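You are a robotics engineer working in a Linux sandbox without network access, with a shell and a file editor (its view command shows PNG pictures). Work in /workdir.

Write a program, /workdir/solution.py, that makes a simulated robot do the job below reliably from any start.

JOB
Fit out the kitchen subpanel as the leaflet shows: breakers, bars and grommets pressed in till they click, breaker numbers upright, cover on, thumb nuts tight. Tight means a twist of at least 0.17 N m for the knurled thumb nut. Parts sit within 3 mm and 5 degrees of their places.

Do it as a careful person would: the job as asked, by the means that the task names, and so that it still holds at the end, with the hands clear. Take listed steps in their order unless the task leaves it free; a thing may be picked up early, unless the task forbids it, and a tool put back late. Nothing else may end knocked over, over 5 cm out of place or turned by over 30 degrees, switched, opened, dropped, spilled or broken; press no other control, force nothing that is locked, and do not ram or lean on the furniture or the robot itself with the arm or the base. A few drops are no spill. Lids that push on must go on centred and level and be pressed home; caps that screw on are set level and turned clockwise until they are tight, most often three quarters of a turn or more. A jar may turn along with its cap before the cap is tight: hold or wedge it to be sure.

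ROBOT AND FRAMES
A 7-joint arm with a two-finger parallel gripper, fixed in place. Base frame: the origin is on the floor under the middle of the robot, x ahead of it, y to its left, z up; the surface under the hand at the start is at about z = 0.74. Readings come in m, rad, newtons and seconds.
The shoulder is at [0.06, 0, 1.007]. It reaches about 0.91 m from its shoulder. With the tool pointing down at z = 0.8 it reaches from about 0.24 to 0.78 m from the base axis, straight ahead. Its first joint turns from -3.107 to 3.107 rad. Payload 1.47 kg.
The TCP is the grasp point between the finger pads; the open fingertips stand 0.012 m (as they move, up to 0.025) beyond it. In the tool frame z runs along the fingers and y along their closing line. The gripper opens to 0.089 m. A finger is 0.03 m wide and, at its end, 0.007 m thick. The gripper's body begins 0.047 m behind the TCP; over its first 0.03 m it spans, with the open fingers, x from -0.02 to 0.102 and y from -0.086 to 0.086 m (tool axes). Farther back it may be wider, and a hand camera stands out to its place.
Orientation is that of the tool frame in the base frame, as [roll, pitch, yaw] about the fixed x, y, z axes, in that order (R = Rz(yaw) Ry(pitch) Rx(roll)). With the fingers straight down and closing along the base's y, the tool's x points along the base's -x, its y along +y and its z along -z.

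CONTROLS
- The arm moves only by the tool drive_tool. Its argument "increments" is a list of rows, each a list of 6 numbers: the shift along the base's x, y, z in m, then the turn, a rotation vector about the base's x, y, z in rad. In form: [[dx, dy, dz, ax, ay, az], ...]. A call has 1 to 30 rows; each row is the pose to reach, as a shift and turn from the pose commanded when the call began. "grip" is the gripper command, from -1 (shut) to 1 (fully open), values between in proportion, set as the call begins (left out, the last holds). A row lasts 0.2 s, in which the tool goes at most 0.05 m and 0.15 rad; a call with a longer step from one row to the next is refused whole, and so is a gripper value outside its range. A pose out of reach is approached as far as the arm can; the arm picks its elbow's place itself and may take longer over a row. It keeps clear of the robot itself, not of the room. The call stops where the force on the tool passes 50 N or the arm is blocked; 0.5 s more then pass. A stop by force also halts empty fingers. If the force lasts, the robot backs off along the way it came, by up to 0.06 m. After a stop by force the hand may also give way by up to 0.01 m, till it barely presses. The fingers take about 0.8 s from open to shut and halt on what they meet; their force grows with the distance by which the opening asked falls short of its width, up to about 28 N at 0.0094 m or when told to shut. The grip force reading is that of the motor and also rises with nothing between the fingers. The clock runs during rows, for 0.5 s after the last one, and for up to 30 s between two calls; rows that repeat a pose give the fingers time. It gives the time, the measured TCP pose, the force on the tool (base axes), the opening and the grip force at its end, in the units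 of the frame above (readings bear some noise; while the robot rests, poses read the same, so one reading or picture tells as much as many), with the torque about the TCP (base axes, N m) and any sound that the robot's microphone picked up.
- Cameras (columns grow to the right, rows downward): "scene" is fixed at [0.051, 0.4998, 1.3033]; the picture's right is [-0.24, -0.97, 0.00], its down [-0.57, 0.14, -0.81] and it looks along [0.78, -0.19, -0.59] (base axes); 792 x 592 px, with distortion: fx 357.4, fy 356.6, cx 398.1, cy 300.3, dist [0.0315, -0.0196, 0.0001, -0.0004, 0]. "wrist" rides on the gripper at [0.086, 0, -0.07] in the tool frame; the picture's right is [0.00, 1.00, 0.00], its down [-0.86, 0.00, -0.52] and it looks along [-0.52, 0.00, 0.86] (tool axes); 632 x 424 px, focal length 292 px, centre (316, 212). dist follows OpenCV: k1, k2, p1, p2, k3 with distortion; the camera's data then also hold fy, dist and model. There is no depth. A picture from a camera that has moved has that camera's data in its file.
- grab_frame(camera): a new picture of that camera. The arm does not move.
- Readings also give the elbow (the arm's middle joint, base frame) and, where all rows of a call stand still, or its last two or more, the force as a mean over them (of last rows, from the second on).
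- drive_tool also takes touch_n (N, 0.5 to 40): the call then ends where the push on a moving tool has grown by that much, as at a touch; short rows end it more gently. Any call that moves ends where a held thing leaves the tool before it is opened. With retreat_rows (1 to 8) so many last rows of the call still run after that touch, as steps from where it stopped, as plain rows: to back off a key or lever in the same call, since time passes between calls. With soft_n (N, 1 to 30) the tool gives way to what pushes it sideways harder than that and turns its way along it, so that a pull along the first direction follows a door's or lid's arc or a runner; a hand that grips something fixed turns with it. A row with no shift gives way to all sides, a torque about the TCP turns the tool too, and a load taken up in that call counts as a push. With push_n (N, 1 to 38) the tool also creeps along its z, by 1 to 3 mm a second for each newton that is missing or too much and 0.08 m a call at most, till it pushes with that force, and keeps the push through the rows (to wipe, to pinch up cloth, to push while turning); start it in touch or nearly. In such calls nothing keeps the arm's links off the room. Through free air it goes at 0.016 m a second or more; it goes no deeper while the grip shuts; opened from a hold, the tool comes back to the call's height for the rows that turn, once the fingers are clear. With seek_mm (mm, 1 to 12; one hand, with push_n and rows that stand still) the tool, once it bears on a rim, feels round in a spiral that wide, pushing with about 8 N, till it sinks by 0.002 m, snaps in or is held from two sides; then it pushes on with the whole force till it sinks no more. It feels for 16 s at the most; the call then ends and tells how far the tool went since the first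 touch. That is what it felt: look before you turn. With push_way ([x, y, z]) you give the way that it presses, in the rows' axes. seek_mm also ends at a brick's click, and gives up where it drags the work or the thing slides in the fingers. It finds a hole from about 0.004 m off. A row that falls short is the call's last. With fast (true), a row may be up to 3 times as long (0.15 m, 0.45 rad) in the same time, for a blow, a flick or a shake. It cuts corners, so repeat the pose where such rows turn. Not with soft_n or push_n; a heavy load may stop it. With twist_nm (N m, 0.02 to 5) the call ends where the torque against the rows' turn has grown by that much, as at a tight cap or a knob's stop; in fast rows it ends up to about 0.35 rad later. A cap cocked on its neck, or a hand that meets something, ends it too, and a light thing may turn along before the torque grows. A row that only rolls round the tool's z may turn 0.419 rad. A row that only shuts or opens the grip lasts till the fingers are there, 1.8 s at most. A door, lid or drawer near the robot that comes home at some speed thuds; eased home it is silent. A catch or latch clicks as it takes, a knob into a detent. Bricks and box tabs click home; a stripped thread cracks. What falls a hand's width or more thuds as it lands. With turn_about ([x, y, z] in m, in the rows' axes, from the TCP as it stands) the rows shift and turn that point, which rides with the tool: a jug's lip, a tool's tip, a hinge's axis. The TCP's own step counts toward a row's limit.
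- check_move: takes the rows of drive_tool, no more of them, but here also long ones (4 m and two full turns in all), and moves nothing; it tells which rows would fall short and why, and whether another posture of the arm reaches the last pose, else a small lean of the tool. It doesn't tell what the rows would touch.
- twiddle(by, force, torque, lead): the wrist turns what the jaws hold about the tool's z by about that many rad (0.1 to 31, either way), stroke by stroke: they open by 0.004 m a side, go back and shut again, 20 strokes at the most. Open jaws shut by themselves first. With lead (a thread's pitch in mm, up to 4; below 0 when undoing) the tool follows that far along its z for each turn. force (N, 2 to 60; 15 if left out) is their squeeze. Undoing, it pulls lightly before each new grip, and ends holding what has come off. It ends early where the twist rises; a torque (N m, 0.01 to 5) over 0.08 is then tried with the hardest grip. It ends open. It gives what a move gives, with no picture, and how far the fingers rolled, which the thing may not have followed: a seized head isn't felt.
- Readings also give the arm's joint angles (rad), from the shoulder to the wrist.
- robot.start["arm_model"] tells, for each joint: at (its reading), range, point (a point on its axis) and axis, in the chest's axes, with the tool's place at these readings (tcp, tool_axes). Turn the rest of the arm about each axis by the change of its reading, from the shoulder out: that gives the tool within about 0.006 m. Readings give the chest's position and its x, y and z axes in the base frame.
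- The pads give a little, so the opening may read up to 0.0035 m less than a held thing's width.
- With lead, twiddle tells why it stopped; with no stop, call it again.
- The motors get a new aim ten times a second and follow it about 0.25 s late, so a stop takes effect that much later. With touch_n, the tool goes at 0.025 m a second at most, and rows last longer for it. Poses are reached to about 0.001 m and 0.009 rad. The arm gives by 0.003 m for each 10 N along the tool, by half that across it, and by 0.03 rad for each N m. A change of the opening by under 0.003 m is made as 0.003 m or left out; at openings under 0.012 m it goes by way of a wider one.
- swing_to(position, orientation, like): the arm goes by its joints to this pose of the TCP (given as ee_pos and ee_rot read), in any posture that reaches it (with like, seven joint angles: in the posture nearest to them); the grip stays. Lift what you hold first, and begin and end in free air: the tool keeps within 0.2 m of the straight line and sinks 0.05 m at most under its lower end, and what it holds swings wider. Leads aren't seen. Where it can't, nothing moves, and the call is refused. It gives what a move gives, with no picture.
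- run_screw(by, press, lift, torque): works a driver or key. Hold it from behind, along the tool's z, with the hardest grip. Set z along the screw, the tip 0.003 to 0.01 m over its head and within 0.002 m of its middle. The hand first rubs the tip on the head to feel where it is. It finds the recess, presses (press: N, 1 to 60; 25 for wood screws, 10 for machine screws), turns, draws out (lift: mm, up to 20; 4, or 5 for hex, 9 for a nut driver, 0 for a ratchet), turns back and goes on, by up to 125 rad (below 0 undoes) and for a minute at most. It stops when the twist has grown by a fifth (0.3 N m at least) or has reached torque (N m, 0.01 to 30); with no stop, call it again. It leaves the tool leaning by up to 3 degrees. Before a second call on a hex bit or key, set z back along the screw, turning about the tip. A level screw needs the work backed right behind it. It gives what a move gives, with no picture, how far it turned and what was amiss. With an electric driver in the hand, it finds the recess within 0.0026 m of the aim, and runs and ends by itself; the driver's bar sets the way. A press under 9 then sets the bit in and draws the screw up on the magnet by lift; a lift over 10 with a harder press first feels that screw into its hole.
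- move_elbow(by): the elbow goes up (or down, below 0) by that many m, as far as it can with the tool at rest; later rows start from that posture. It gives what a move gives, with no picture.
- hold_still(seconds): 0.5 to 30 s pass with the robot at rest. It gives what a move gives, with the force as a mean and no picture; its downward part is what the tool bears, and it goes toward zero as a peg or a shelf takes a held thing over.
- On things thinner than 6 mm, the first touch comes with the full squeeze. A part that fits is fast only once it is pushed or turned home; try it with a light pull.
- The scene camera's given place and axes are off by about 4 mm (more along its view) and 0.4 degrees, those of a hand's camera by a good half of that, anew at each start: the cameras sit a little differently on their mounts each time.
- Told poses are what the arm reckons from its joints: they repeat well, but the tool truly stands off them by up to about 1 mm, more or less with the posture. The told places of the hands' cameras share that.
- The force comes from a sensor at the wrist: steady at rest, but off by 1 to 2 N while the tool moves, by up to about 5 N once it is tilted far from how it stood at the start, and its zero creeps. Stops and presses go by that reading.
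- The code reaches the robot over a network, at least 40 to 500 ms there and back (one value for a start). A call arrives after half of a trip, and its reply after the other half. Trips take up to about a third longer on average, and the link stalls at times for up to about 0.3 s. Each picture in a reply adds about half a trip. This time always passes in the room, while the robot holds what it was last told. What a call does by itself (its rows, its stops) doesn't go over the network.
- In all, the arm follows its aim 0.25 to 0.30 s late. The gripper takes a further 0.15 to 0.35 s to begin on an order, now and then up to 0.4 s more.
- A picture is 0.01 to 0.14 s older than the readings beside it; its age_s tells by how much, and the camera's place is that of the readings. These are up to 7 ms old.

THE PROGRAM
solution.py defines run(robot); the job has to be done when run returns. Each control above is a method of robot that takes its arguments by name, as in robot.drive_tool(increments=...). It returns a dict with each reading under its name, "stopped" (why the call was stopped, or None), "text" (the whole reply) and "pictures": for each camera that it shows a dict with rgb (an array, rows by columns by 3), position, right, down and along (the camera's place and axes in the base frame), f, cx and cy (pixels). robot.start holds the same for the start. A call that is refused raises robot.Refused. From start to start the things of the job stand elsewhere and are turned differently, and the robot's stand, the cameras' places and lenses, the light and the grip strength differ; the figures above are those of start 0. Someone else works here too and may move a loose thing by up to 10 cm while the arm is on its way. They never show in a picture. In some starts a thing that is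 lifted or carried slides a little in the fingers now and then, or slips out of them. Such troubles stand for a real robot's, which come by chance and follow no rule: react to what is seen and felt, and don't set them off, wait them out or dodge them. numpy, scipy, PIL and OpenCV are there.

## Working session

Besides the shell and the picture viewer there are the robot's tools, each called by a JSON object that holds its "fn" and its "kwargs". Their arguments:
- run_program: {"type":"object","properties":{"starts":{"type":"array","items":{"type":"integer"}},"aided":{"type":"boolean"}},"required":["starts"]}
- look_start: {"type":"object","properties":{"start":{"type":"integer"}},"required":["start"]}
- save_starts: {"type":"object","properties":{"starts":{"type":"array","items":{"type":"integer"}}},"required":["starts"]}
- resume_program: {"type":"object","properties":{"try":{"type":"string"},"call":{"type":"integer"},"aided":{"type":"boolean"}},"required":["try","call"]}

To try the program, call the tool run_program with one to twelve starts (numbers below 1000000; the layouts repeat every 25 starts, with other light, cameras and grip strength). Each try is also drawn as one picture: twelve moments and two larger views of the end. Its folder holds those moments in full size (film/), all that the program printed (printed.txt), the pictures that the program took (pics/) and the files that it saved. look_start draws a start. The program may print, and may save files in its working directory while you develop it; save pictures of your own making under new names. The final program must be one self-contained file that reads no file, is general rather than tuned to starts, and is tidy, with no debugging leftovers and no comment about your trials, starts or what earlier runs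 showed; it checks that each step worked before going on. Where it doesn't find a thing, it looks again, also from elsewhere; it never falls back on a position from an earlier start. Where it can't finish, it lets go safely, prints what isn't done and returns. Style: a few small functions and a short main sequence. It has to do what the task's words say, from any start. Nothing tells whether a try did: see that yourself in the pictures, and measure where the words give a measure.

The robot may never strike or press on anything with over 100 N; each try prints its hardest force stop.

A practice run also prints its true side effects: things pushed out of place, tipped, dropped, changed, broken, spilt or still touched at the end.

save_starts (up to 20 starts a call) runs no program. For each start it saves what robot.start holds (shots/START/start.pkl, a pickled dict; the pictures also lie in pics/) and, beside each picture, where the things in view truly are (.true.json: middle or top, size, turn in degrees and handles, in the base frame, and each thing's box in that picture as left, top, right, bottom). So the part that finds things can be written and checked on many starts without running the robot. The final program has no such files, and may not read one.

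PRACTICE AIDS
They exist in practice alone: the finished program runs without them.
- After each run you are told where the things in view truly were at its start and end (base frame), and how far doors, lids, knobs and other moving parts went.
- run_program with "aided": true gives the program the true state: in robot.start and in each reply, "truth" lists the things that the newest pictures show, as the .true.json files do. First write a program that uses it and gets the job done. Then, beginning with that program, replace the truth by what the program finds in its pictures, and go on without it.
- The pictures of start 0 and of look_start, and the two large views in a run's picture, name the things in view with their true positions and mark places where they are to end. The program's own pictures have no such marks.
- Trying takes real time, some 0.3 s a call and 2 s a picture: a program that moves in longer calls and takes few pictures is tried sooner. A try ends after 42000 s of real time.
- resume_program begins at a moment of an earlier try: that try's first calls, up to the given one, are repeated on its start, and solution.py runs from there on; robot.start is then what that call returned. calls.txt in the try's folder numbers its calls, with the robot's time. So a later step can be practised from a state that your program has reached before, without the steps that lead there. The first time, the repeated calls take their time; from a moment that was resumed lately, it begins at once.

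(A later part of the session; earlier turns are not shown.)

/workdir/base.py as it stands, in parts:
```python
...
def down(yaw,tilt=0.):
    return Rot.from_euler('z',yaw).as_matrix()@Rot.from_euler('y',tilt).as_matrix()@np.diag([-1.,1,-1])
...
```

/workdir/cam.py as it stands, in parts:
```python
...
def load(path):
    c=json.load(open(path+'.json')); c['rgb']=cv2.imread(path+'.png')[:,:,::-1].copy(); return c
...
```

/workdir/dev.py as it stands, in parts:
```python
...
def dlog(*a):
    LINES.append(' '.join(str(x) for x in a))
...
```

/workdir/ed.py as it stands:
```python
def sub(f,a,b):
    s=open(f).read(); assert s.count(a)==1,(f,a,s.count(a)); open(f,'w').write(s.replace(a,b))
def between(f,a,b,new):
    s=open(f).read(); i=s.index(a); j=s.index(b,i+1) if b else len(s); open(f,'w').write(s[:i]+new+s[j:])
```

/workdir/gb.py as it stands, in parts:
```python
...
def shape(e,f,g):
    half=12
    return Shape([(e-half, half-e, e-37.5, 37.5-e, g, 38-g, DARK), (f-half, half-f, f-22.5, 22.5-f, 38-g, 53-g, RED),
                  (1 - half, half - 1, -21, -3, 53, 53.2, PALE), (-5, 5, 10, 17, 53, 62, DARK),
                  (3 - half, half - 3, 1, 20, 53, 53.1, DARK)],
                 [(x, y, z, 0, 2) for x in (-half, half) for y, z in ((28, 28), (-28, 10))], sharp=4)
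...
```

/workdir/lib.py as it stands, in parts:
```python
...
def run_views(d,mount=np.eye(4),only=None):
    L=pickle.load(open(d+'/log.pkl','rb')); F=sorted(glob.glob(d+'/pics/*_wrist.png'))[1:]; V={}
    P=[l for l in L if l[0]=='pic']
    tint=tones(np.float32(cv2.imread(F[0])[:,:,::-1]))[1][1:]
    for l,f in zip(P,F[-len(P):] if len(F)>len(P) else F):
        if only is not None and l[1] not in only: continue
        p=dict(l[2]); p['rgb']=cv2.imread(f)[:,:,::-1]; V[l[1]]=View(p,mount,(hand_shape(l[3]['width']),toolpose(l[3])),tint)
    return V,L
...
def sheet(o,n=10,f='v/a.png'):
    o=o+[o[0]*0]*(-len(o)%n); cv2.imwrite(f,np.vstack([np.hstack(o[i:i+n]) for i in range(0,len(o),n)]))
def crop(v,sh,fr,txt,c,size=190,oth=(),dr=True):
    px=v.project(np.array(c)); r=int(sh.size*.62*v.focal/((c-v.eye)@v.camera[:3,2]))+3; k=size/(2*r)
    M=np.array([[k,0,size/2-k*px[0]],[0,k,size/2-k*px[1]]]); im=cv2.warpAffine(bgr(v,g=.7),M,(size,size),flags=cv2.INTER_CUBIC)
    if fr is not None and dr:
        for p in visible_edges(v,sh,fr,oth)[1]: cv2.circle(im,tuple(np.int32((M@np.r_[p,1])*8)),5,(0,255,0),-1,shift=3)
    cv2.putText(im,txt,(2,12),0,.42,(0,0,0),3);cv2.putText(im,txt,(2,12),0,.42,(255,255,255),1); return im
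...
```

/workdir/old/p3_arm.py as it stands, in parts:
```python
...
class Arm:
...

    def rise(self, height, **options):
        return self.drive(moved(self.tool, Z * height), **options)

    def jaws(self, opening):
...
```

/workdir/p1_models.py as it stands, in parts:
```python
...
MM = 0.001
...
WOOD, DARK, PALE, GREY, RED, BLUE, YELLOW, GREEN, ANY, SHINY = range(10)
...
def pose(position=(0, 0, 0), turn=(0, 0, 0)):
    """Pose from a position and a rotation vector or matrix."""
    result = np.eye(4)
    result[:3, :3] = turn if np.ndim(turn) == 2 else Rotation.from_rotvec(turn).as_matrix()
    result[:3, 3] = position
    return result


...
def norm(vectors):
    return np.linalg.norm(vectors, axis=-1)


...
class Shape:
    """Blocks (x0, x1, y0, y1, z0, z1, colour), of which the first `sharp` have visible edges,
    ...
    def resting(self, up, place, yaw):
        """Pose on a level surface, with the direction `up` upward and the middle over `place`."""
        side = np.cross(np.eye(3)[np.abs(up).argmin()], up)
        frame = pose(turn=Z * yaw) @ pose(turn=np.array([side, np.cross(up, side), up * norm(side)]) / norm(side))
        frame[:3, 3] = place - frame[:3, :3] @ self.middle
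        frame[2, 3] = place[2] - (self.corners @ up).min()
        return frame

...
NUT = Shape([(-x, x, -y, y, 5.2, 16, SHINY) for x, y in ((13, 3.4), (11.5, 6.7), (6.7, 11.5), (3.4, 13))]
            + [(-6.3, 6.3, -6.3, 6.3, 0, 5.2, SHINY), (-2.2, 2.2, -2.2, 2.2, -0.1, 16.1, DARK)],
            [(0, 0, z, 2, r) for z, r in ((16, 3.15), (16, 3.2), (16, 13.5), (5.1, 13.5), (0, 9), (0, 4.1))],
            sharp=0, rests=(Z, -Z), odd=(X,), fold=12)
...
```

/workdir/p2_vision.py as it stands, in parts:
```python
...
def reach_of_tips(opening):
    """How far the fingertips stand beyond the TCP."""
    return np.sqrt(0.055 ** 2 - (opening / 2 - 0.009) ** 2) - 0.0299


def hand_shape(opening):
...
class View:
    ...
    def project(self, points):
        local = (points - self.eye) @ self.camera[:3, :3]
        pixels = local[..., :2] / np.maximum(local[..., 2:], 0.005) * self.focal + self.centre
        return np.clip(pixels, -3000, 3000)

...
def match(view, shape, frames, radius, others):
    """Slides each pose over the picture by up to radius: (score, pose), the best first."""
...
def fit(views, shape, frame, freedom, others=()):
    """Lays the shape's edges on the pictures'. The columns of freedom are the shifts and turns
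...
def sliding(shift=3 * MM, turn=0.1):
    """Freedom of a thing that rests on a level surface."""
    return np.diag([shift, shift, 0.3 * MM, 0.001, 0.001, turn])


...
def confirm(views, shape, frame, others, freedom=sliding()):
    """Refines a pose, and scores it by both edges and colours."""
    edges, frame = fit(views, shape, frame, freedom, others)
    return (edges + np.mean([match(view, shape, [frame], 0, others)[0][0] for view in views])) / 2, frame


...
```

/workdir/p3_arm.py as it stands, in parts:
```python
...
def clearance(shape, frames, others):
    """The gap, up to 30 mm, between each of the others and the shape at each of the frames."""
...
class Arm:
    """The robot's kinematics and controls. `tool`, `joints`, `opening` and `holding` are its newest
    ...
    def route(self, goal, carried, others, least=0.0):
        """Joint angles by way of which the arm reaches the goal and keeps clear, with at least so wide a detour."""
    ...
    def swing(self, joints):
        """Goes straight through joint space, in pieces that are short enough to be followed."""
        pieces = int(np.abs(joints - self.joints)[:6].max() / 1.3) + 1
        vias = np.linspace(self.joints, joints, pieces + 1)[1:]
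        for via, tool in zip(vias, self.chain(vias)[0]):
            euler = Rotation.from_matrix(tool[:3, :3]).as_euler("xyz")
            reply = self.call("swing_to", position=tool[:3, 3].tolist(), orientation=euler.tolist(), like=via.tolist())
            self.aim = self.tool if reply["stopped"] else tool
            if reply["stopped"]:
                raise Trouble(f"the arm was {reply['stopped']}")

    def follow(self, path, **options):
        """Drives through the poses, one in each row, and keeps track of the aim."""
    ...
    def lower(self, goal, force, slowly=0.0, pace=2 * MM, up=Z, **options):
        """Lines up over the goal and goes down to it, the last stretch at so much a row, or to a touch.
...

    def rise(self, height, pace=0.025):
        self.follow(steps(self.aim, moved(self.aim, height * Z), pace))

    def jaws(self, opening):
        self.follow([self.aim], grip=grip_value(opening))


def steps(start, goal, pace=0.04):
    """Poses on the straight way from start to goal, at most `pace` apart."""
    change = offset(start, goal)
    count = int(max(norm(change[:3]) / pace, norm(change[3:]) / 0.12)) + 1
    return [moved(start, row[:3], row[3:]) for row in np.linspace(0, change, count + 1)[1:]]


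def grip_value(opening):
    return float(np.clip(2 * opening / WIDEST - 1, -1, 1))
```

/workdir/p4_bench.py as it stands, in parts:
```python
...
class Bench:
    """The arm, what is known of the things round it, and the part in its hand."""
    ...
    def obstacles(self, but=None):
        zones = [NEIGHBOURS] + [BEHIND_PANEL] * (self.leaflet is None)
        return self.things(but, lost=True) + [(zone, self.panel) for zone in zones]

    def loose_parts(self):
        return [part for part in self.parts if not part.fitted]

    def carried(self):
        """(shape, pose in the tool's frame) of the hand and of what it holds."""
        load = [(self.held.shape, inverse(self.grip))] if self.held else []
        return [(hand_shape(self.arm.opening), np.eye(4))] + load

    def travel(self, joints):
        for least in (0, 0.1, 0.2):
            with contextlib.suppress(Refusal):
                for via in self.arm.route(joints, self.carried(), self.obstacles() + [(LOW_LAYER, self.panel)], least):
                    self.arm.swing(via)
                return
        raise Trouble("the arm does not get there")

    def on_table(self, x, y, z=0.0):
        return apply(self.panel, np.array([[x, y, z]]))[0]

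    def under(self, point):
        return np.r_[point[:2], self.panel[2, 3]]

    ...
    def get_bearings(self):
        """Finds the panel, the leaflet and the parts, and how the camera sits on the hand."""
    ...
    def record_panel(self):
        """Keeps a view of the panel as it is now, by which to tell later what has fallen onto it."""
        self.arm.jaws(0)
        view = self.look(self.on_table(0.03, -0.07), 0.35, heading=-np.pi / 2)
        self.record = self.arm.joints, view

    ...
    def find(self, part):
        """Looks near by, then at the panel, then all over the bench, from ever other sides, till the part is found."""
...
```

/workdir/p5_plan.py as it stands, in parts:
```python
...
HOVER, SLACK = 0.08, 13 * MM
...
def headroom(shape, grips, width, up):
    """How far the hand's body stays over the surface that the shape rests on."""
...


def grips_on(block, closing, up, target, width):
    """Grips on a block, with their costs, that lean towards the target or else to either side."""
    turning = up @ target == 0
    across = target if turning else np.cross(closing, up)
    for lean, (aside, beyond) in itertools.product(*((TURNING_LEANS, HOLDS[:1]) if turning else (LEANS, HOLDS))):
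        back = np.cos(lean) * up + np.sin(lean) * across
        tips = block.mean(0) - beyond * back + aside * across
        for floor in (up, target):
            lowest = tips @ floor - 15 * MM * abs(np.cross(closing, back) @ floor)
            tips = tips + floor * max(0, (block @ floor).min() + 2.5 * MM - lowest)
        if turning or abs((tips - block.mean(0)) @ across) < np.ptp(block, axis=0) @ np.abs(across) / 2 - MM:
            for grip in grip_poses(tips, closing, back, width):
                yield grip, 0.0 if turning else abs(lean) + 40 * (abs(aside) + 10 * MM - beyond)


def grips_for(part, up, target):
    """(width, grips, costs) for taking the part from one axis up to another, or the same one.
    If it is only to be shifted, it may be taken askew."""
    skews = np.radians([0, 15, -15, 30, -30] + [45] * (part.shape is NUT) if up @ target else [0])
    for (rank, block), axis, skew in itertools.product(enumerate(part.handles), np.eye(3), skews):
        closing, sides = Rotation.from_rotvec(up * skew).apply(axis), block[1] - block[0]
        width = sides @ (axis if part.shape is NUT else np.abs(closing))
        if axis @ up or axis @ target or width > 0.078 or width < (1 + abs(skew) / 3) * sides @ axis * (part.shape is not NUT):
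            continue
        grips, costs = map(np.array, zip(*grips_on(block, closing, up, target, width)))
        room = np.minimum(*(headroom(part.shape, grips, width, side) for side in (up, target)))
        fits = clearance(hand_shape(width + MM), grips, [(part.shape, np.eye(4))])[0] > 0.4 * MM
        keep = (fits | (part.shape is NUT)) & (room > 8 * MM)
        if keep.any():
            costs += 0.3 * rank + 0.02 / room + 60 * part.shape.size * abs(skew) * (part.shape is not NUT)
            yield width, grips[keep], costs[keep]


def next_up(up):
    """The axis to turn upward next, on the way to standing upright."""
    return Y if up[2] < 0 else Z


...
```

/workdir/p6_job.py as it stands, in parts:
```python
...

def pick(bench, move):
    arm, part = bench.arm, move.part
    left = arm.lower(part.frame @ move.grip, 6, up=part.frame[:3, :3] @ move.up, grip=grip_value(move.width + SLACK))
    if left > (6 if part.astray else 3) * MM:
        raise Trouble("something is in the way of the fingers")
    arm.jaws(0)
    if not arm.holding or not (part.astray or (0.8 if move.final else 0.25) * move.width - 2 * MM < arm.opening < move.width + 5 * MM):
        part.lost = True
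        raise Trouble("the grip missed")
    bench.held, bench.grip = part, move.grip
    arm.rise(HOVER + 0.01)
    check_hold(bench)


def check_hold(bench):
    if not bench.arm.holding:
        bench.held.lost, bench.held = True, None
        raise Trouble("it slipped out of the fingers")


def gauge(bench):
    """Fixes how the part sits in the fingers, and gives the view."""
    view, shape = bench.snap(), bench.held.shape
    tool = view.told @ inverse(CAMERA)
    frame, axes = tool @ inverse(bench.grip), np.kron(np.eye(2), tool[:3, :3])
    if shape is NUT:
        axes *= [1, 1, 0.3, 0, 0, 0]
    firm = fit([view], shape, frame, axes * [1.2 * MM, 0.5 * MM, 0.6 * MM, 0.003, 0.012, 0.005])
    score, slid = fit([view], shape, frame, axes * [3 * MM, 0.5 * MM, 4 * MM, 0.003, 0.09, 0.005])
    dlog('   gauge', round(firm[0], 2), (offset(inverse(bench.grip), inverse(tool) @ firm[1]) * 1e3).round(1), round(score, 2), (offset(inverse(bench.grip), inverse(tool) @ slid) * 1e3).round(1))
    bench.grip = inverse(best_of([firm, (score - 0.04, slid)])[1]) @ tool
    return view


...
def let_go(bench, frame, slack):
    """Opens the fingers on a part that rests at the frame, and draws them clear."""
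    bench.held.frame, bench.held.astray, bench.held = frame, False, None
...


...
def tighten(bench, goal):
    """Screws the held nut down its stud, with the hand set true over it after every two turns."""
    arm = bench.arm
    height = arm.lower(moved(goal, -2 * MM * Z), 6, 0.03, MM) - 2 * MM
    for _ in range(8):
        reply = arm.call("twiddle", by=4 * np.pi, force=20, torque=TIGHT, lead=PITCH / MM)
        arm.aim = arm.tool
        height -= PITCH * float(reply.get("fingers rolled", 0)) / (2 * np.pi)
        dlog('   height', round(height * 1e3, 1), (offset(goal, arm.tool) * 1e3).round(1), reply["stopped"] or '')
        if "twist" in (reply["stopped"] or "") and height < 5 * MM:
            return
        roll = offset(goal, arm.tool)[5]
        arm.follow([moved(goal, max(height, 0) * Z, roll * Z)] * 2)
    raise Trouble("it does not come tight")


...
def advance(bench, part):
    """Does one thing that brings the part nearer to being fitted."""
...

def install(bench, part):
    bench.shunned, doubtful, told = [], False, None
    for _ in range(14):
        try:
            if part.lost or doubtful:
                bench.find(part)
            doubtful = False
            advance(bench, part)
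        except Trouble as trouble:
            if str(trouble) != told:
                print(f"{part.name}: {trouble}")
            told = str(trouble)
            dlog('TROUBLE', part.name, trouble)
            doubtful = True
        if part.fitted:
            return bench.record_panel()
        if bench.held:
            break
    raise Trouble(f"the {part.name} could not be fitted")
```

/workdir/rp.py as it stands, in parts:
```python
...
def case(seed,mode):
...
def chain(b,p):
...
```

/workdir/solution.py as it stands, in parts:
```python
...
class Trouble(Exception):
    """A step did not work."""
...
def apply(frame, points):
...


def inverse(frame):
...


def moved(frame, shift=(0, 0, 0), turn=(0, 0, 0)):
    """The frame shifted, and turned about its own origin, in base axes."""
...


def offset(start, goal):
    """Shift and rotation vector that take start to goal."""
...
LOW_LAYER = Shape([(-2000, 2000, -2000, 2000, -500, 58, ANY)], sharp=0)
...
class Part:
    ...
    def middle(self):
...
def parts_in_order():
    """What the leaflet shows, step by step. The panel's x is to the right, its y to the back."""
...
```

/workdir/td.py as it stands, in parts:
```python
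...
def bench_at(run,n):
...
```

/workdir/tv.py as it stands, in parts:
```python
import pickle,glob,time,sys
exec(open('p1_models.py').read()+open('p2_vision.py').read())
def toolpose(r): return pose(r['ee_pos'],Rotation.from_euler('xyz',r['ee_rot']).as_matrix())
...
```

```bash
cd /workdir && export OMP_NUM_THREADS=1 OPENBLAS_NUM_THREADS=1; cat > tu.py <<'E'
from td import *
run=sys.argv[1]; ids=[int(x) for x in sys.argv[2].split(',')]
b,d=bench_at(run,ids[0]); V,L=run_views(d,b.mount,ids); PIC={l[1]:l for l in L if l[0]=='pic'}; o=[]
for i in ids:
    v=V[i]; ts=[t for t in PIC[i][4] if 'thumb' in t['name']]; t=min(ts,key=lambda t:norm(v.project(np.array(t['centre']))-v.centre)+999*(t['centre'][2]>.8)); c=np.array(t['centre'])
    row=[crop(v,NUT,None,f"{i} tilt {t['tilt']}",c,240)]
    for up in (Z,-Z):
        fr=NUT.resting(up,b.under(c),0); fr=match(v,NUT,[fr],.01,())[0][1]; e,f=fit([v],NUT,fr,sliding()); s=match(v,NUT,[f],0,())[0][0]
        row.append(crop(v,NUT,f,f'{up[2]:.0f} e{e:.2f} c{s:.2f}',c,240))
    o+=row
sheet(o,6)
E
python3 tu.py 016_start63 766,777,791,851,857,860,874,883
```

```text
(no output)
```

View /workdir/v/a.png

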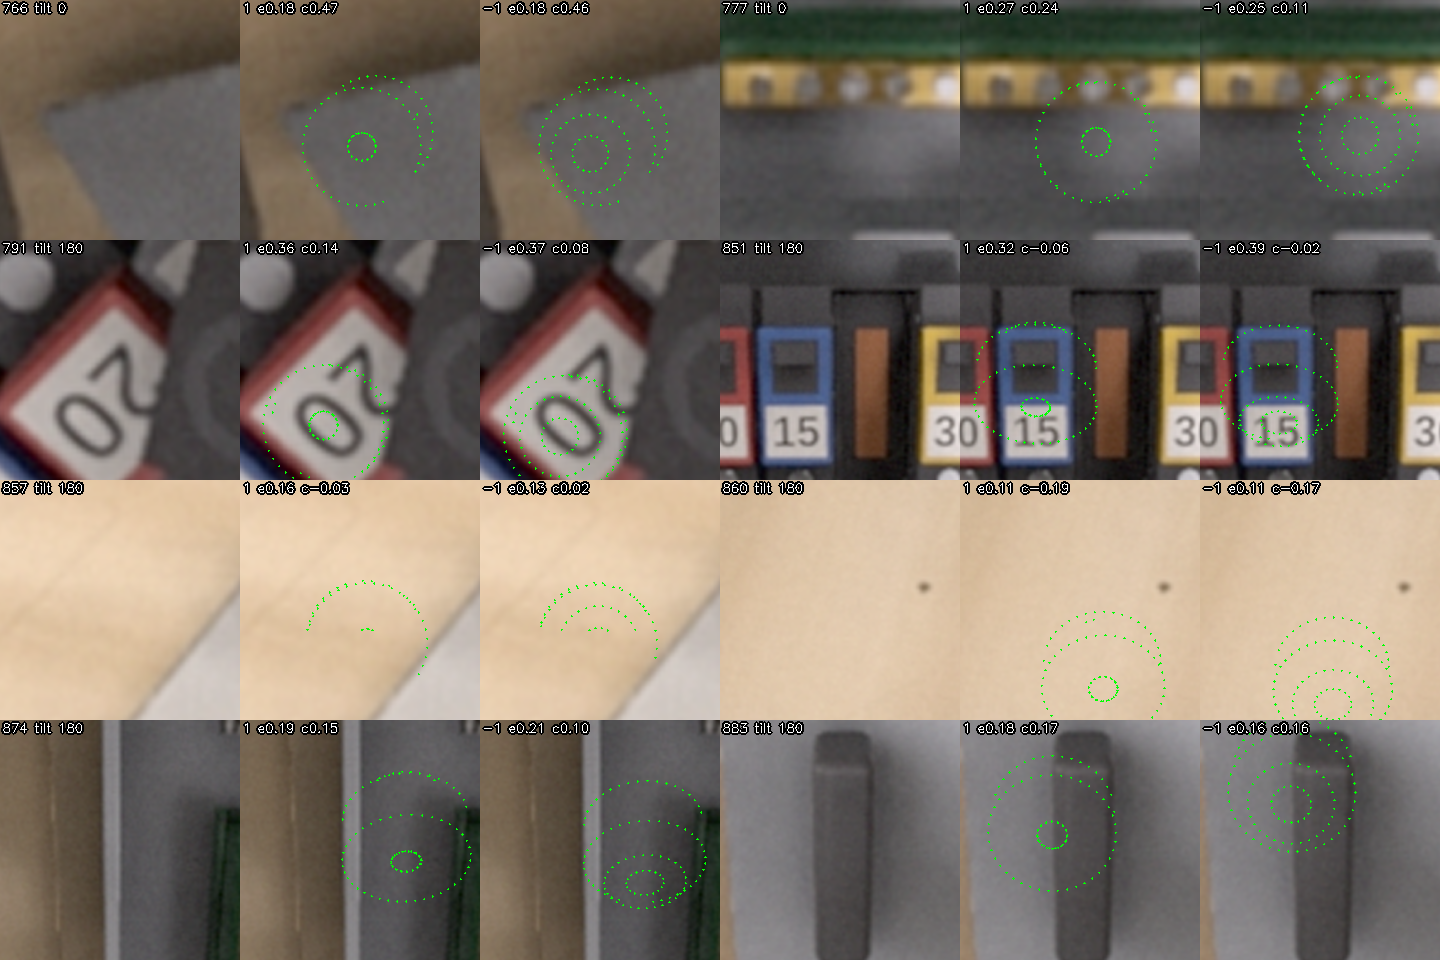

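```bash
cd /workdir && ls runs/016_start63/pics | grep png | head -4; ls runs/016_start63/pics | grep png | tail -4; ls runs/016_start63/pics | grep -c wrist.png; grep -c ' pic$' runs/016_start63/log.txt; ls runs/016_start63/pics | grep wrist.png | cut -d_ -f1 | sort -n | awk '{printf "%s ",$1}' | cut -c1-1500; cat sv.py
```

```text
000_scene.png
000_wrist.png
004_wrist.png
006_wrist.png
991_wrist.png
993_wrist.png
997_wrist.png
999_wrist.png
262
261
000 004 006 009 011 014 016 019 023 028 039 047 055 064 069 079 086 096 099 101 105 114 123 127 136 145 154 162 166 175 179 186 195 208 211 213 215 217 220 222 224 227 230 233 235 238 240 242 244 247 250 253 255 257 259 263 265 267 269 272 275 278 280 282 284 287 289 293 295 298 300 302 304 306 308 311 313 316 318 321 323 325 329 331 333 336 338 340 342 345 347 349 351 354 356 359 361 363 365 367 369 372 374 377 380 383 385 387 389 392 394 396 398 401 403 405 407 410 413 415 417 421 423 426 429 432 438 447 460 463 465 468 476 479 481 484 490 496 499 508 514 522 531 534 541 549 557 566 572 580 583 592 600 608 615 618 631 633 635 637 640 647 653 656 662 670 679 688 691 699 707 713 725 729 737 745 751 758 761 764 767 776 779 785 792 796 802 808 815 828 831 839 842 844 847 854 857 860 870 872 876 878 880 882 885 892 898 901 907 915 921 924 930 938 945 948 954 981 983 986 988 991 993 997 999 1001 1005 1007 1008 1009 1011 1012 1013 1016 1019 1021 1023 1024 1025 1028 1030 1034 1038 1040 1042 1044 1047 1049 1051 1053 1055 1058 1060 1062 1065 1066 1067 1070 1073 1076 1080 1086 
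from lib import *
o=[]
for a in sys.argv[1:]:
    d,i=a.split(':'); ids=[int(k) for k in i.split(',')]; V,L=run_views(glob.glob(f'runs/{d}')[0],only=ids)
    for k in ids:
        im=bgr(V[k],g=.7); cv2.putText(im,str(k),(5,20),0,.6,(0,255,0),2); o.append(im)
sheet(o,3)
```

```bash
cd /workdir && export OMP_NUM_THREADS=1 OPENBLAS_NUM_THREADS=1; sed -i "s|F=sorted(glob.glob(d+'/pics/\*_wrist.png'))\[1:\]|F=sorted(glob.glob(d+'/pics/*_wrist.png'),key=lambda f:int(f.split('/')[-1].split('_')[0]))[1:]|" lib.py; python3 tu.py 016_start63 766,777,791,851,857,860,874,883
```

```text
(no output)
```

View /workdir/v/a.png

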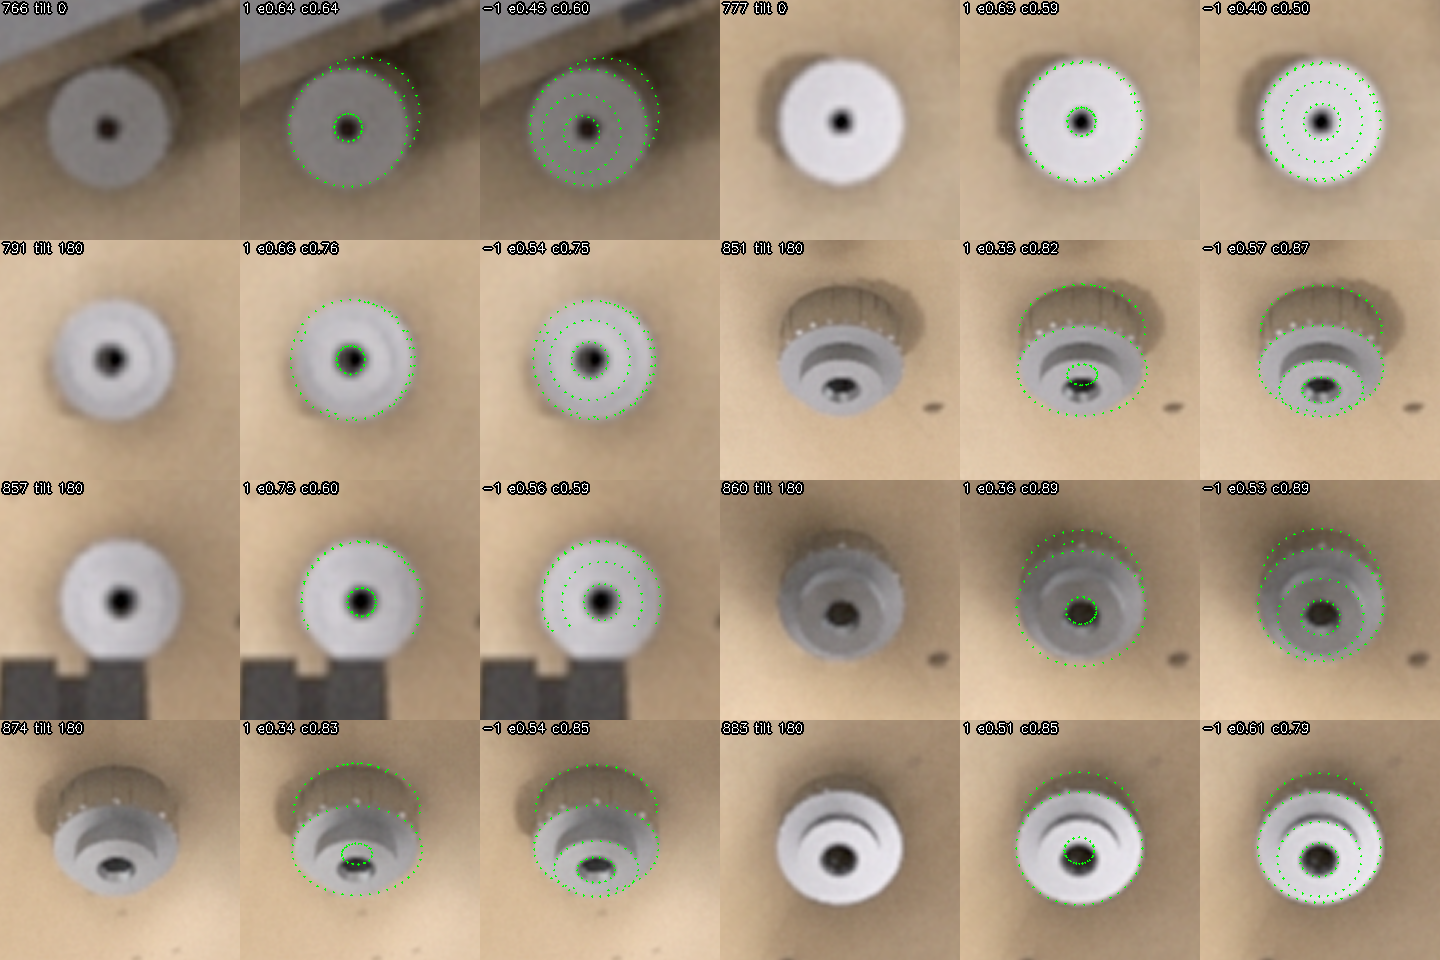

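```bash
cd /workdir && export OMP_NUM_THREADS=1 OPENBLAS_NUM_THREADS=1; cat > tu2.py <<'E'
from td import *
import re
D=[]
for d in sorted(glob.glob('runs/01[456]_*')):
    L=pickle.load(open(d+'/log.pkl','rb')); st=[l for l in L if l[0]=='state']
    if not st: continue
    panel,mount=st[0][1:3]; PIC={l[1]:l for l in L if l[0]=='pic'}; lines=open(d+'/log.txt').read().split('\n'); n=0; todo=[]
    for l in lines:
        m=re.match(r'(\d+) pic',l)
        if m: n=int(m.group(1))
        if '[sight' in l and 'nut' in l: todo.append((n,'sight',None))
    for l in L:
        if l[0]=='gauge' and l[6] in (10,11): todo.append((l[5],'gauge',l[7]))
    V,_=run_views(d,mount,[t[0] for t in todo])
    for n,kind,grip in todo:
        v=V[n]; ts=[t for t in PIC[n][4] if 'thumb' in t['name']]
        if not ts: continue
        t=min(ts,key=lambda t:norm(np.array(t['centre'])-v.eye-v.camera[:3,2]*.16))
        v.maps=np.float16(v.maps); v.rgb=np.uint8(v.rgb); v.free=np.uint8(v.free); D.append((d[5:],n,kind,v,t,grip,panel))
pickle.dump(D,open('v/nuts.pkl','wb')); print(len(D))
E
python3 tu2.py; cat > tu3.py <<'E'
from td import *
import lib
D=pickle.load(open('v/nuts.pkl','rb'))
if len(sys.argv)>1: NUT=Shape([(-x, x, -y, y, 5.2, 16, SHINY) for x, y in ((13, 3.4), (11.5, 6.7), (6.7, 11.5), (3.4, 13))]+ [(-6.3, 6.3, -6.3, 6.3, 0, 5.2, SHINY), (-2.2, 2.2, -2.2, 2.2, -0.1, 16.1, DARK)],[(0, 0, z, 2, r) for z, r in eval(sys.argv[1])],sharp=0, rests=(Z, -Z), odd=(X,), fold=12)
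FLIP=pose(16*MM*Z,np.pi*X); R={}
for d,n,kind,v,t,grip,panel in D:
    if 8<t['tilt']<172: continue
    v.maps=np.float32(v.maps); v.rgb=np.float32(v.rgb); v.free=np.float32(v.free); c=np.array(t['centre'])
    fr=pose(c-8*MM*Z); r=[]
    for f in (fr,fr@FLIP):
        e,g=fit([v],NUT,f,sliding() if kind=='sight' else np.diag([1.5*MM,1.5*MM,.5*MM,.001,.001,.001])); r+=[e,match(v,NUT,[g],0,())[0][0]]
    R.setdefault((kind,t['tilt']>90),[]).append((r[0]-r[2],(r[0]+r[1]-r[2]-r[3])/2,r[0],r[2],d,n))
for k,x in R.items():
    a=np.array([y[:4] for y in x]); print(k,len(a),'edge diff',np.percentile(a[:,0],[0,5,50,95,100]).round(2),'both',np.percentile(a[:,1],[0,5,50,95,100]).round(2),'up',np.percentile(a[:,2],[0,50,100]).round(2),'down',np.percentile(a[:,3],[0,50,100]).round(2))
E
python3 tu3.py; python3 tu3.py "((16,2.6),(16,3.1),(16,13.5),(5.1,13.5),(0,9),(5.1,9),(0,3.6))"; python3 tu3.py "((16,2.6),(16,2.7),(16,13.5),(5.1,13.5),(0,9),(0,3.6),(0,3.7))"
```

```text
213
('sight', False) 106 edge diff [0.12 0.23 0.32 0.41 0.42] both [0.14 0.15 0.2  0.26 0.31] up [0.42 0.63 0.79] down [0.18 0.3  0.43]
('gauge', False) 82 edge diff [0.21 0.29 0.41 0.49 0.52] both [0.12 0.16 0.23 0.44 0.49] up [0.44 0.68 0.74] down [0.18 0.26 0.42]
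('sight', True) 12 edge diff [-0.27 -0.25 -0.14 -0.05 -0.03] both [-0.19 -0.14 -0.05 -0.01 -0.  ] up [0.3  0.37 0.57] down [0.4  0.54 0.72]
('gauge', True) 7 edge diff [-0.33 -0.32 -0.29 -0.17 -0.13] both [-0.35 -0.31 -0.19 -0.08 -0.05] up [0.3  0.37 0.46] down [0.52 0.66 0.74]
('sight', False) 106 edge diff [0.16 0.25 0.31 0.4  0.49] both [0.13 0.16 0.21 0.45 0.59] up [0.42 0.59 0.75] down [0.12 0.26 0.41]
('gauge', False) 82 edge diff [0.22 0.26 0.35 0.41 0.42] both [0.13 0.14 0.22 0.4  0.43] up [0.42 0.59 0.7 ] down [0.16 0.23 0.37]
('sight', True) 12 edge diff [-0.21 -0.19 -0.1  -0.04 -0.03] both [-0.11 -0.1  -0.04  0.    0.01] up [0.32 0.39 0.55] down [0.39 0.51 0.65]
('gauge', True) 7 edge diff [-0.33 -0.33 -0.26 -0.15 -0.13] both [-0.34 -0.3  -0.2  -0.07 -0.05] up [0.3  0.34 0.46] down [0.47 0.6  0.73]
('sight', False) 106 edge diff [0.14 0.16 0.24 0.35 0.41] both [0.08 0.11 0.17 0.24 0.28] up [0.4  0.55 0.74] down [0.18 0.31 0.46]
('gauge', False) 82 edge diff [0.15 0.19 0.27 0.36 0.4 ] both [0.1  0.12 0.18 0.34 0.38] up [0.4  0.51 0.7 ] down [0.18 0.24 0.39]
('sight', True) 12 edge diff [-0.2  -0.18 -0.12 -0.07 -0.07] both [-0.15 -0.12 -0.05 -0.01 -0.  ] up [0.31 0.39 0.55] down [0.4  0.53 0.65]
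('gauge', True) 7 edge diff [-0.31 -0.3  -0.23 -0.11 -0.1 ] both [-0.32 -0.28 -0.19 -0.05 -0.04] up [0.25 0.34 0.45] down [0.43 0.54 0.73]
```

```bash
cd /workdir && cat rp.py ts.py; grep -h -B3 -A1 "twiddle" runs/015*/log.txt | grep -A1 twiddle | grep height | awk '{print $2}' | head -100 | tr '\n' ' '; python3 dr.py 016 | grep -E "nut|cover "
```

```text
# random placements: python3 rp.py seed n [mode]
from lib import *
S=pickle.load(open('v/states.pkl','rb'))
def case(seed,mode):
    rng=np.random.default_rng(seed); s=int(rng.integers(25)); panel,leaf,fr=S[s]; b=Bench(Fake(start_of(s))); b.panel,b.leaflet=panel,leaf
    i=int(rng.choice([0,0,1,2,3,5,6,7,8,10,11])); p=b.parts[i]
    for k,(q,f) in enumerate(zip(b.parts,fr)):
        q.frame=f; q.lost=f is None
        if k<i: q.frame,q.fitted,q.lost=panel@q.seat,True,False
    for _ in range(3000):
        ups=p.shape.rests if mode!='far' else ([Z] if i in(0,10,11) else [Z,X,-X,X,-X] if i<5 else [Z,Y,Y,Y] if i<7 else [Y])
        place=b.on_table(rng.uniform(-.37,.45),rng.uniform(-.17,.29)); p.frame=p.shape.resting(ups[rng.integers(len(ups))],place,rng.uniform(0,7)); p.lost=False
        r=norm((place-b.arm.points[0])[:2]); g=clearance(p.shape,p.frame[None],b.obstacles(p)).min()
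        if mode=='far' and .7<r<(.79 if i==0 else .85) and g>.015: return b,p,s
        if mode=='tight' and r<.8 and .001<g<.015: return b,p,s
        if mode=='any' and r<.8 and .001<g: return b,p,s
    return case(seed+99991,mode)
def chain(b,p):
    txt=''
    for k in range(8):
        m=plan(b,p)
        if m is None:
            r=plan_push(b,p)
            if r: txt+='P'; p.frame=moved(p.frame,r[2]*(1-.005/norm(r[2]))); continue
            try: m=plan_room(b,p); txt+='R'
            except Trouble: return txt+'!'
        txt+='F' if m.final else 's' if upward(m.goal)[0]@m.up>.5 else 't'
        m.part.frame=m.goal
        if m.final: return txt
    return txt+'!loop'
if __name__=='__main__':
    from collections import Counter
    C=Counter(); t=time.time(); mode=sys.argv[3]
    for seed in (range(int(sys.argv[1]),int(sys.argv[2])) if sys.argv[2]!='-' else map(int,sys.argv[1].split(','))):
        b,p,s=case(seed,mode); loc=inverse(b.panel); m=apply(loc,p.middle[None])[0]; r=norm((p.middle-b.arm.points[0])[:2]); up=upward(p.frame)[0]
        g=clearance(p.shape,p.frame[None],b.obstacles(p))[:,0]; lf=apply(inverse(b.leaflet),p.middle[None])[0]
        txt=chain(b,p); C[txt]+=1
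        if '!' in txt: print(seed,s,p.name,up.astype(int),(m[:2]*1e3).round(),f'r{r:.2f} gap{g.min()*1e3:.0f} to',g.argmin(),'lf',(lf[:2]*1e3).round(),txt,flush=True)
    print(C.most_common(),f'{time.time()-t:.0f}s')
from lib import *
S=pickle.load(open('v/states.pkl','rb')) if os.path.exists('v/states.pkl') else {}
for d in sys.argv[1:]:
    s=int(d.split('start')[1]); V,L=run_views(d); _,panel,mount,leaf,frames,*_=[l for l in L if l[0]=='state'][0]; T=truth(s)
    b=Bench(Fake(start_of(s))); b.panel,b.mount=panel,mount; vs=list(V.values())[:7]
    for v in vs: v.mount(mount)
    t=time.time(); b.find_leaflet(vs[0])
    sc={}; allsc={}
    import lib; _r=lib.recognise
    for p in sorted(b.parts,key=lambda p:(p.shape.key in (GREY,PALE),-p.shape.size)):
        got=[]
        def recognise(*a,**k):
            r=_r(*a,**k); got.append(r[0]); return r
        lib.recognise=recognise; b.search(p,vs); sc[p.name]=max(got,default=0); allsc[p.name]=got
    lib.recognise=_r; o=[]
    for p in b.parts:
        c=[np.array(x['centre']) for x in T if key(p) in x['name']]
        e='MISS' if p.frame is None else f'{min([norm(p.middle-x) for x in c],default=np.nan)*1e3:.0f}'
        o.append(f"{p.name[:2]}{p.name.split()[-1][:3]}:{sc[p.name]:.2f}/{e}")
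    lf=[x for x in T if 'subpanel leaf' in x['name']]
    le='' if not lf or b.leaflet is None else (np.round((b.leaflet[:2,3]+.0965*b.leaflet[:2,1]/norm(b.leaflet[:2,1])-lf[0]['centre'][:2])*1e3),round(np.degrees(np.arctan2(b.leaflet[1,0],b.leaflet[0,0]))-lf[0]['yaw']))
    print(s,f'{time.time()-t:.0f}s',round(panel[2,3],4),*o,le)
    S[s%25]=(panel,b.leaflet,[p.frame for p in b.parts])
pickle.dump(S,open('v/states.pkl','wb'))
5.6 3.6 1.6 1.6 5.9 3.9 1.9 1.9 4.9 2.9 0.9 0.9 5.4 3.4 1.4 1.3 5.5 3.5 1.5 1.5 5.0 3.0 1.1 5.4 3.4 1.4 1.4 5.1 3.1 1.1 1.1 6.1 4.1 2.2 5.5 3.5 1.5 1.5 5.1 3.1 1.2 5.3 3.3 1.3 1.3 4.7 2.7 0.8 5.8 3.8 1.8 1.7 5.2 3.2 1.2 1.2 5.7 3.7 1.7 1.7 5.0 3.0 1.0 1.0 5.9 3.9 1.9 1.9 5.1 3.1 1.2 4.7 2.7 0.7 0.7 5.7 3.7 1.8 5.2 3.2 1.2 1.2 51 599 left nut cover None sAgAF.
51 683 right nut rim None sAF.
56 378 right grommet cover ([354, -23, 15], 90) sAmFsF.
56 456 cover own ([207, -59, 55], 19) sFb?ww?????????r
59 598 left grommet cover ([229, -72, 23], 90) smgAmF.
60 509 left grommet cover ([325, -70, 20], 149) sAmmF.
63 169 right red breaker cover ([482, -255, -728], 90) s???????????rr
63 405 yellow breaker cover ([351, -30, 26], 90) sAsAmF.
63 802 right nut rim ([-115, 7, 72], 180) sAmmgmmgFs?XXXX
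64 447 cover own ([229, -70, 46], 14) s?FbFbwFbFbFbFbFbFbFbFb
64 582 left nut cover ([288, -22, 12], 50) sAbAt
65 195 right red breaker cover ([279, 83, 11], 90) sAmF.
66 413 cover own ([258, -69, 24], 0) sF.
66 478 right nut box ([-67, 64, 73], 0) sAgAg?Agw?w?AgAgAgAg
67 221 right red breaker cover ([251, -15, 23], 65) sAmF.
67 704 cover own ([25, -32, 88], 10) s?XXXXXXXXXXXXr.
68 562 green bar cover ([428, -58, 17], 90) sAsmFpFpFpFsFpFpFpFpFt
72 668 cover own ([182, -6, 58], 21) sF.
72 720 left nut box ([-29, 79, 73], 180) swwAmmmF.
```

```bash
cd /workdir && mkdir -p old/c7 && cp p[1-9]_*.py dev.py old/c7/ && cat > e1.py <<'E'
from ed import *
import re
s=open('p6_job.py').read(); s=re.sub(r"^ *dlog\(.*\n","",s,flags=re.M); open('p6_job.py','w').write(s)
# upside-down nut
sub('p2_vision.py','''    edges, frame = fit(views, shape, frame, freedom, others)
    return (edges''','''    edges, frame = fit(views, shape, frame, freedom, others)
    edges += 0.14 * (shape is NUT and frame[2, 2] < -0.7)  # the rim of the hub is too faint to count in full
    return (edges''')
sub('p5_plan.py','''def grips_on(block, closing, up, target, width):
    """Grips on a block, with their costs, that lean towards the target or else to either side."""''','''def grips_on(block, closing, up, target, width, overhang):
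    """Grips on a block, with their costs, that lean towards the target or else to either side.
    The fingers may stand out by the overhang on the side that is to be turned down."""''')
sub('p5_plan.py','''        for floor in (up, target):
            lowest = tips @ floor - 15 * MM * abs(np.cross(closing, back) @ floor)
            tips = tips + floor * max(0, (block @ floor).min() + 2.5 * MM - lowest)''','''        for floor, room in ((up, 2.5 * MM), (target, 2.5 * MM - overhang)):
            lowest = tips @ floor - 15 * MM * abs(np.cross(closing, back) @ floor)
            tips = tips + floor * max(0, (block @ floor).min() + room - lowest)''')
between('p5_plan.py','def grips_for','def next_up','''def grips_for(part, up, target):
    """(width, grips, costs) for taking the part from one axis up to another, or the same one. If it is
    only to be shifted, it may be taken askew. A nut is only held if the pads cover the middle of its wheel."""
    round_ = part.shape is NUT
    skews = np.radians([0, 15, -15, 30, -30] + [45] * round_ if up @ target else [0])
    for (rank, block), axis, skew in itertools.product(enumerate(part.handles), np.eye(3), skews):
        closing, sides = Rotation.from_rotvec(up * skew).apply(axis), block[1] - block[0]
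        width = sides @ (axis if round_ else np.abs(closing))
        if axis @ up or axis @ target or width > 0.078 or (not round_ and width < (1 + abs(skew) / 3) * sides @ axis):
            continue
        grips, costs = map(np.array, zip(*grips_on(block, closing, up, target, width, 6 * MM * round_)))
        room = np.minimum(*(headroom(part.shape, grips, width, side) for side in (up, target)))
        if round_:
            fits = apply(inverse(grips), NUT.centres[:1])[:, 0, 2] < reach_of_tips(width) - MM
        else:
            fits = clearance(hand_shape(width + MM), grips, [(part.shape, np.eye(4))])[0] > 0.4 * MM
            costs += 60 * part.shape.size * abs(skew)
        if (keep := fits & (room > 8 * MM)).any():
            yield width, grips[keep], costs[keep] + 0.3 * rank + 0.02 / room[keep]


''')
# arm
sub('p3_arm.py','''        """Goes straight through joint space, in pieces that are short enough to be followed."""''','''        """Goes straight through joint space, in pieces that are short enough to be followed.
        Gives the reason if it is stopped."""''')
sub('p3_arm.py','''                raise Trouble(f"the arm was {reply['stopped']}")''','''                return reply["stopped"]''')
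sub('p3_arm.py','''    def rise(self, height, pace=0.025):
        self.follow(steps(self.aim, moved(self.aim, height * Z), pace))''','''    def rise(self, height, **options):
        """Goes straight up, and gives the reason if it is stopped."""
        return self.follow(steps(self.aim, moved(self.aim, height * Z), 0.025), **options)["stopped"]''')
between('p4_bench.py','    def travel','    def on_table','''    def check_hold(self):
        if self.held and not self.arm.holding:
            self.held.lost, self.held = True, None
            raise Trouble("it slipped out of the fingers")

    def travel(self, joints):
        for least in (0, 0.1, 0.2):
            with contextlib.suppress(Refusal):
                for via in self.arm.route(joints, self.carried(), self.obstacles() + [(LOW_LAYER, self.panel)], least):
                    stopped = self.arm.swing(via)
                    self.check_hold()
                    if stopped:
                        raise Trouble(f"the arm was stopped: {stopped}")
                return
        raise Trouble("the arm does not get there")

''')
between('p6_job.py','def pick','def gauge','''def pick(bench, move):
    """Grips the part and lifts it; carefully, if it lies where it may be caught."""
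    arm, part, tool = bench.arm, move.part, move.part.frame @ move.grip
    left = arm.lower(tool, 6, up=part.frame[:3, :3] @ move.up, grip=grip_value(move.width + SLACK))
    if left > (6 if part.astray else 3) * MM:
        raise Trouble("something is in the way of the fingers")
    arm.jaws(0)
    least = 0.8 * move.width - 2 * MM if move.final else min(move.width - 5 * MM, 9 * MM)
    if not arm.holding or not least < arm.opening < move.width + SLACK * (1 if part.astray else 0.4):
        part.lost = True
        raise Trouble("the grip missed")
    if arm.rise(HOVER + 0.01, **({"touch_n": 18} if part.astray else {})) and arm.holding:
        arm.lower(tool, 3)
        part.lost = True
        raise Trouble("it is caught")
    bench.held, bench.grip = part, move.grip
    bench.check_hold()


''')
s=open('p6_job.py').read(); s=s.replace('check_hold(bench)','bench.check_hold()'); open('p6_job.py','w').write(s)
sub('p6_job.py','''    height = arm.lower(moved(goal, -2 * MM * Z), 6, 0.03, MM) - 2 * MM
''','''    height = arm.lower(moved(goal, -2 * MM * Z), 6, 0.03, MM) - 2 * MM
    if height < 4 * MM:
        raise Trouble("it does not take the thread")
''')
sub('p6_job.py','''        if "twist" in (reply["stopped"] or "") and height < 5 * MM:
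            return
''','''        if "twist" in (reply["stopped"] or "") and height < 5 * MM:
            return
        if arm.holding:
            arm.jaws(arm.opening + SLACK)
''')
between('p6_job.py','def install',None,'''def install(bench, part):
    """Works on the part till it is fitted, or till so many tries in a row have failed that more will not help."""
    bench.shunned, failures = [], 0
    for _ in range(25):
        try:
            if part.lost or failures:
                bench.find(part)
            advance(bench, part)
            failures = 0
        except Trouble as trouble:
            print(f"{part.name}: {trouble}")
            failures += 1
        if part.fitted:
            return bench.record_panel()
        if bench.held or failures == 8:
            break
    raise Trouble(f"the {part.name} could not be fitted")
''')
E
python3 e1.py && cat > p7_main.py <<'E'


def withdraw(bench):
    """Rests what is still in the fingers on whatever lies under it, and lifts the empty hand away."""
    if bench.held:
        bench.arm.lower(moved(bench.arm.aim, -0.3 * Z), 3)
        let_go(bench, bench.arm.tool @ inverse(bench.grip), SLACK)
    bench.arm.rise(0.03)


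def run(robot):
    bench = Bench(robot)
    try:
        bench.get_bearings()
        for part in bench.parts:
            install(bench, part)
    except Trouble as trouble:
        print(f"Stopping: {trouble}. Not done: {', '.join(part.name for part in bench.loose_parts()) or 'nothing'}.")
        with contextlib.suppress(Trouble):
            withdraw(bench)
E
cat > build.sh <<'E'
if [ "$1" = final ]; then cat p[1-9]_*.py > solution.py; else cat p[1-9]_*.py dev.py ${1:-x_job.py} > solution.py; fi; python3 -m py_compile solution.py
E
cat >> dev.py <<'E'
def _before(name,show):
    f=globals()[name]
    def g(*a,**k):
        dlog(*show(*a)); return f(*a,**k)
    globals()[name]=g
_before('handle',lambda b,m:('MOVE',m.part.name,round(m.width*1e3),round(m.cost,1),m.final,'tilt',round(np.degrees(np.arcsin((m.part.frame@m.grip)[2,0]))),'astray'*int(m.part.astray)))
_before('push',lambda b,p,s,t,k:('PUSH',p.name,k.round(3)))
_before('let_go',lambda b,f,s:('   seated' if s<SLACK else '   down',(offset(f@b.grip,b.arm.tool)*1e3).round(1)))
_lower=Arm.lower
def _low(s,*a,**k):
    r=_lower(s,*a,**k); dlog('   left',round(r*1e3,1)); return r
Arm.lower=_low
_print=print
def print(*a): dlog('TROUBLE',' '.join(map(str,a)).replace(':','',1)); _print(*a)
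_gauge=gauge
def gauge(b):
    g=b.grip; v=_gauge(b); dlog('   gauge',(offset(inverse(g),inverse(b.grip))*1e3).round(1)); return v
E
sh build.sh final
export OMP_NUM_THREADS=1 OPENBLAS_NUM_THREADS=1; cat > tw.py <<'E'
from rp import *
from collections import Counter
p=parts_in_order()[10]
for up,t in ((-Z,Y),(X,Z),(Y,Z),(Z,Z),(-Z,-Z),(X,X)):
    print(up,t,[(round(w*1e3),len(g),sorted(set(np.round(np.degrees(np.arccos(-g[:,:3,2]@up))).astype(int).tolist()))) for w,g,c in grips_for(p,up,t)][:2])
C=Counter()
for seed in range(int(sys.argv[1]),int(sys.argv[2])):
    b,p,s=case(seed,sys.argv[3])
    if p.shape is not NUT: continue
    rng=np.random.default_rng(seed); up=(-Z,-Z,X,Z)[seed%4]; p.frame=NUT.resting(up,b.under(p.middle),rng.uniform(0,7)); m=apply(inverse(b.panel),p.middle[None])[0]; r=norm((p.middle-b.arm.points[0])[:2])
    t=chain(b,p); C[str(up.astype(int)),t]+=1
    if '!' in t: print(seed,up,m.round(3),r,t)
print(sorted(C.items()))
E
python3 tw.py 0 300 any > v/o1 & python3 tw.py 300 500 far > v/o2; wait; cat v/o1; tail -n +7 v/o2
```

```text
[-0. -0. -1.] [0. 1. 0.] [(27, 2, [55, 63])]
[1. 0. 0.] [0. 0. 1.] [(27, 4, [27, 35, 55, 63])]
[0. 1. 0.] [0. 0. 1.] [(27, 4, [27, 35, 55, 63])]
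[0. 0. 1.] [0. 0. 1.] [(27, 50, [0, 15, 30, 42, 55]), (27, 70, [0, 15, 30, 42, 55])]
[-0. -0. -1.] [-0. -0. -1.] [(27, 16, [0, 15, 30, 55]), (27, 36, [0, 15, 30, 42, 55])]
[1. 0. 0.] [1. 0. 0.] [(27, 32, [0, 15, 30, 42, 55]), (27, 40, [0, 15, 30, 42, 55])]
[(('[ 0  0 -1]', 'sttF'), 35), (('[ 0  0 -1]', 'ttF'), 1), (('[0 0 1]', 'F'), 6), (('[0 0 1]', 'sF'), 7), (('[1 0 0]', 'stF'), 11), (('[1 0 0]', 'tF'), 8)]
[(('[ 0  0 -1]', 'sttF'), 20), (('[0 0 1]', 'F'), 2), (('[0 0 1]', 'sF'), 5), (('[1 0 0]', 'stF'), 3), (('[1 0 0]', 'tF'), 5)]
```

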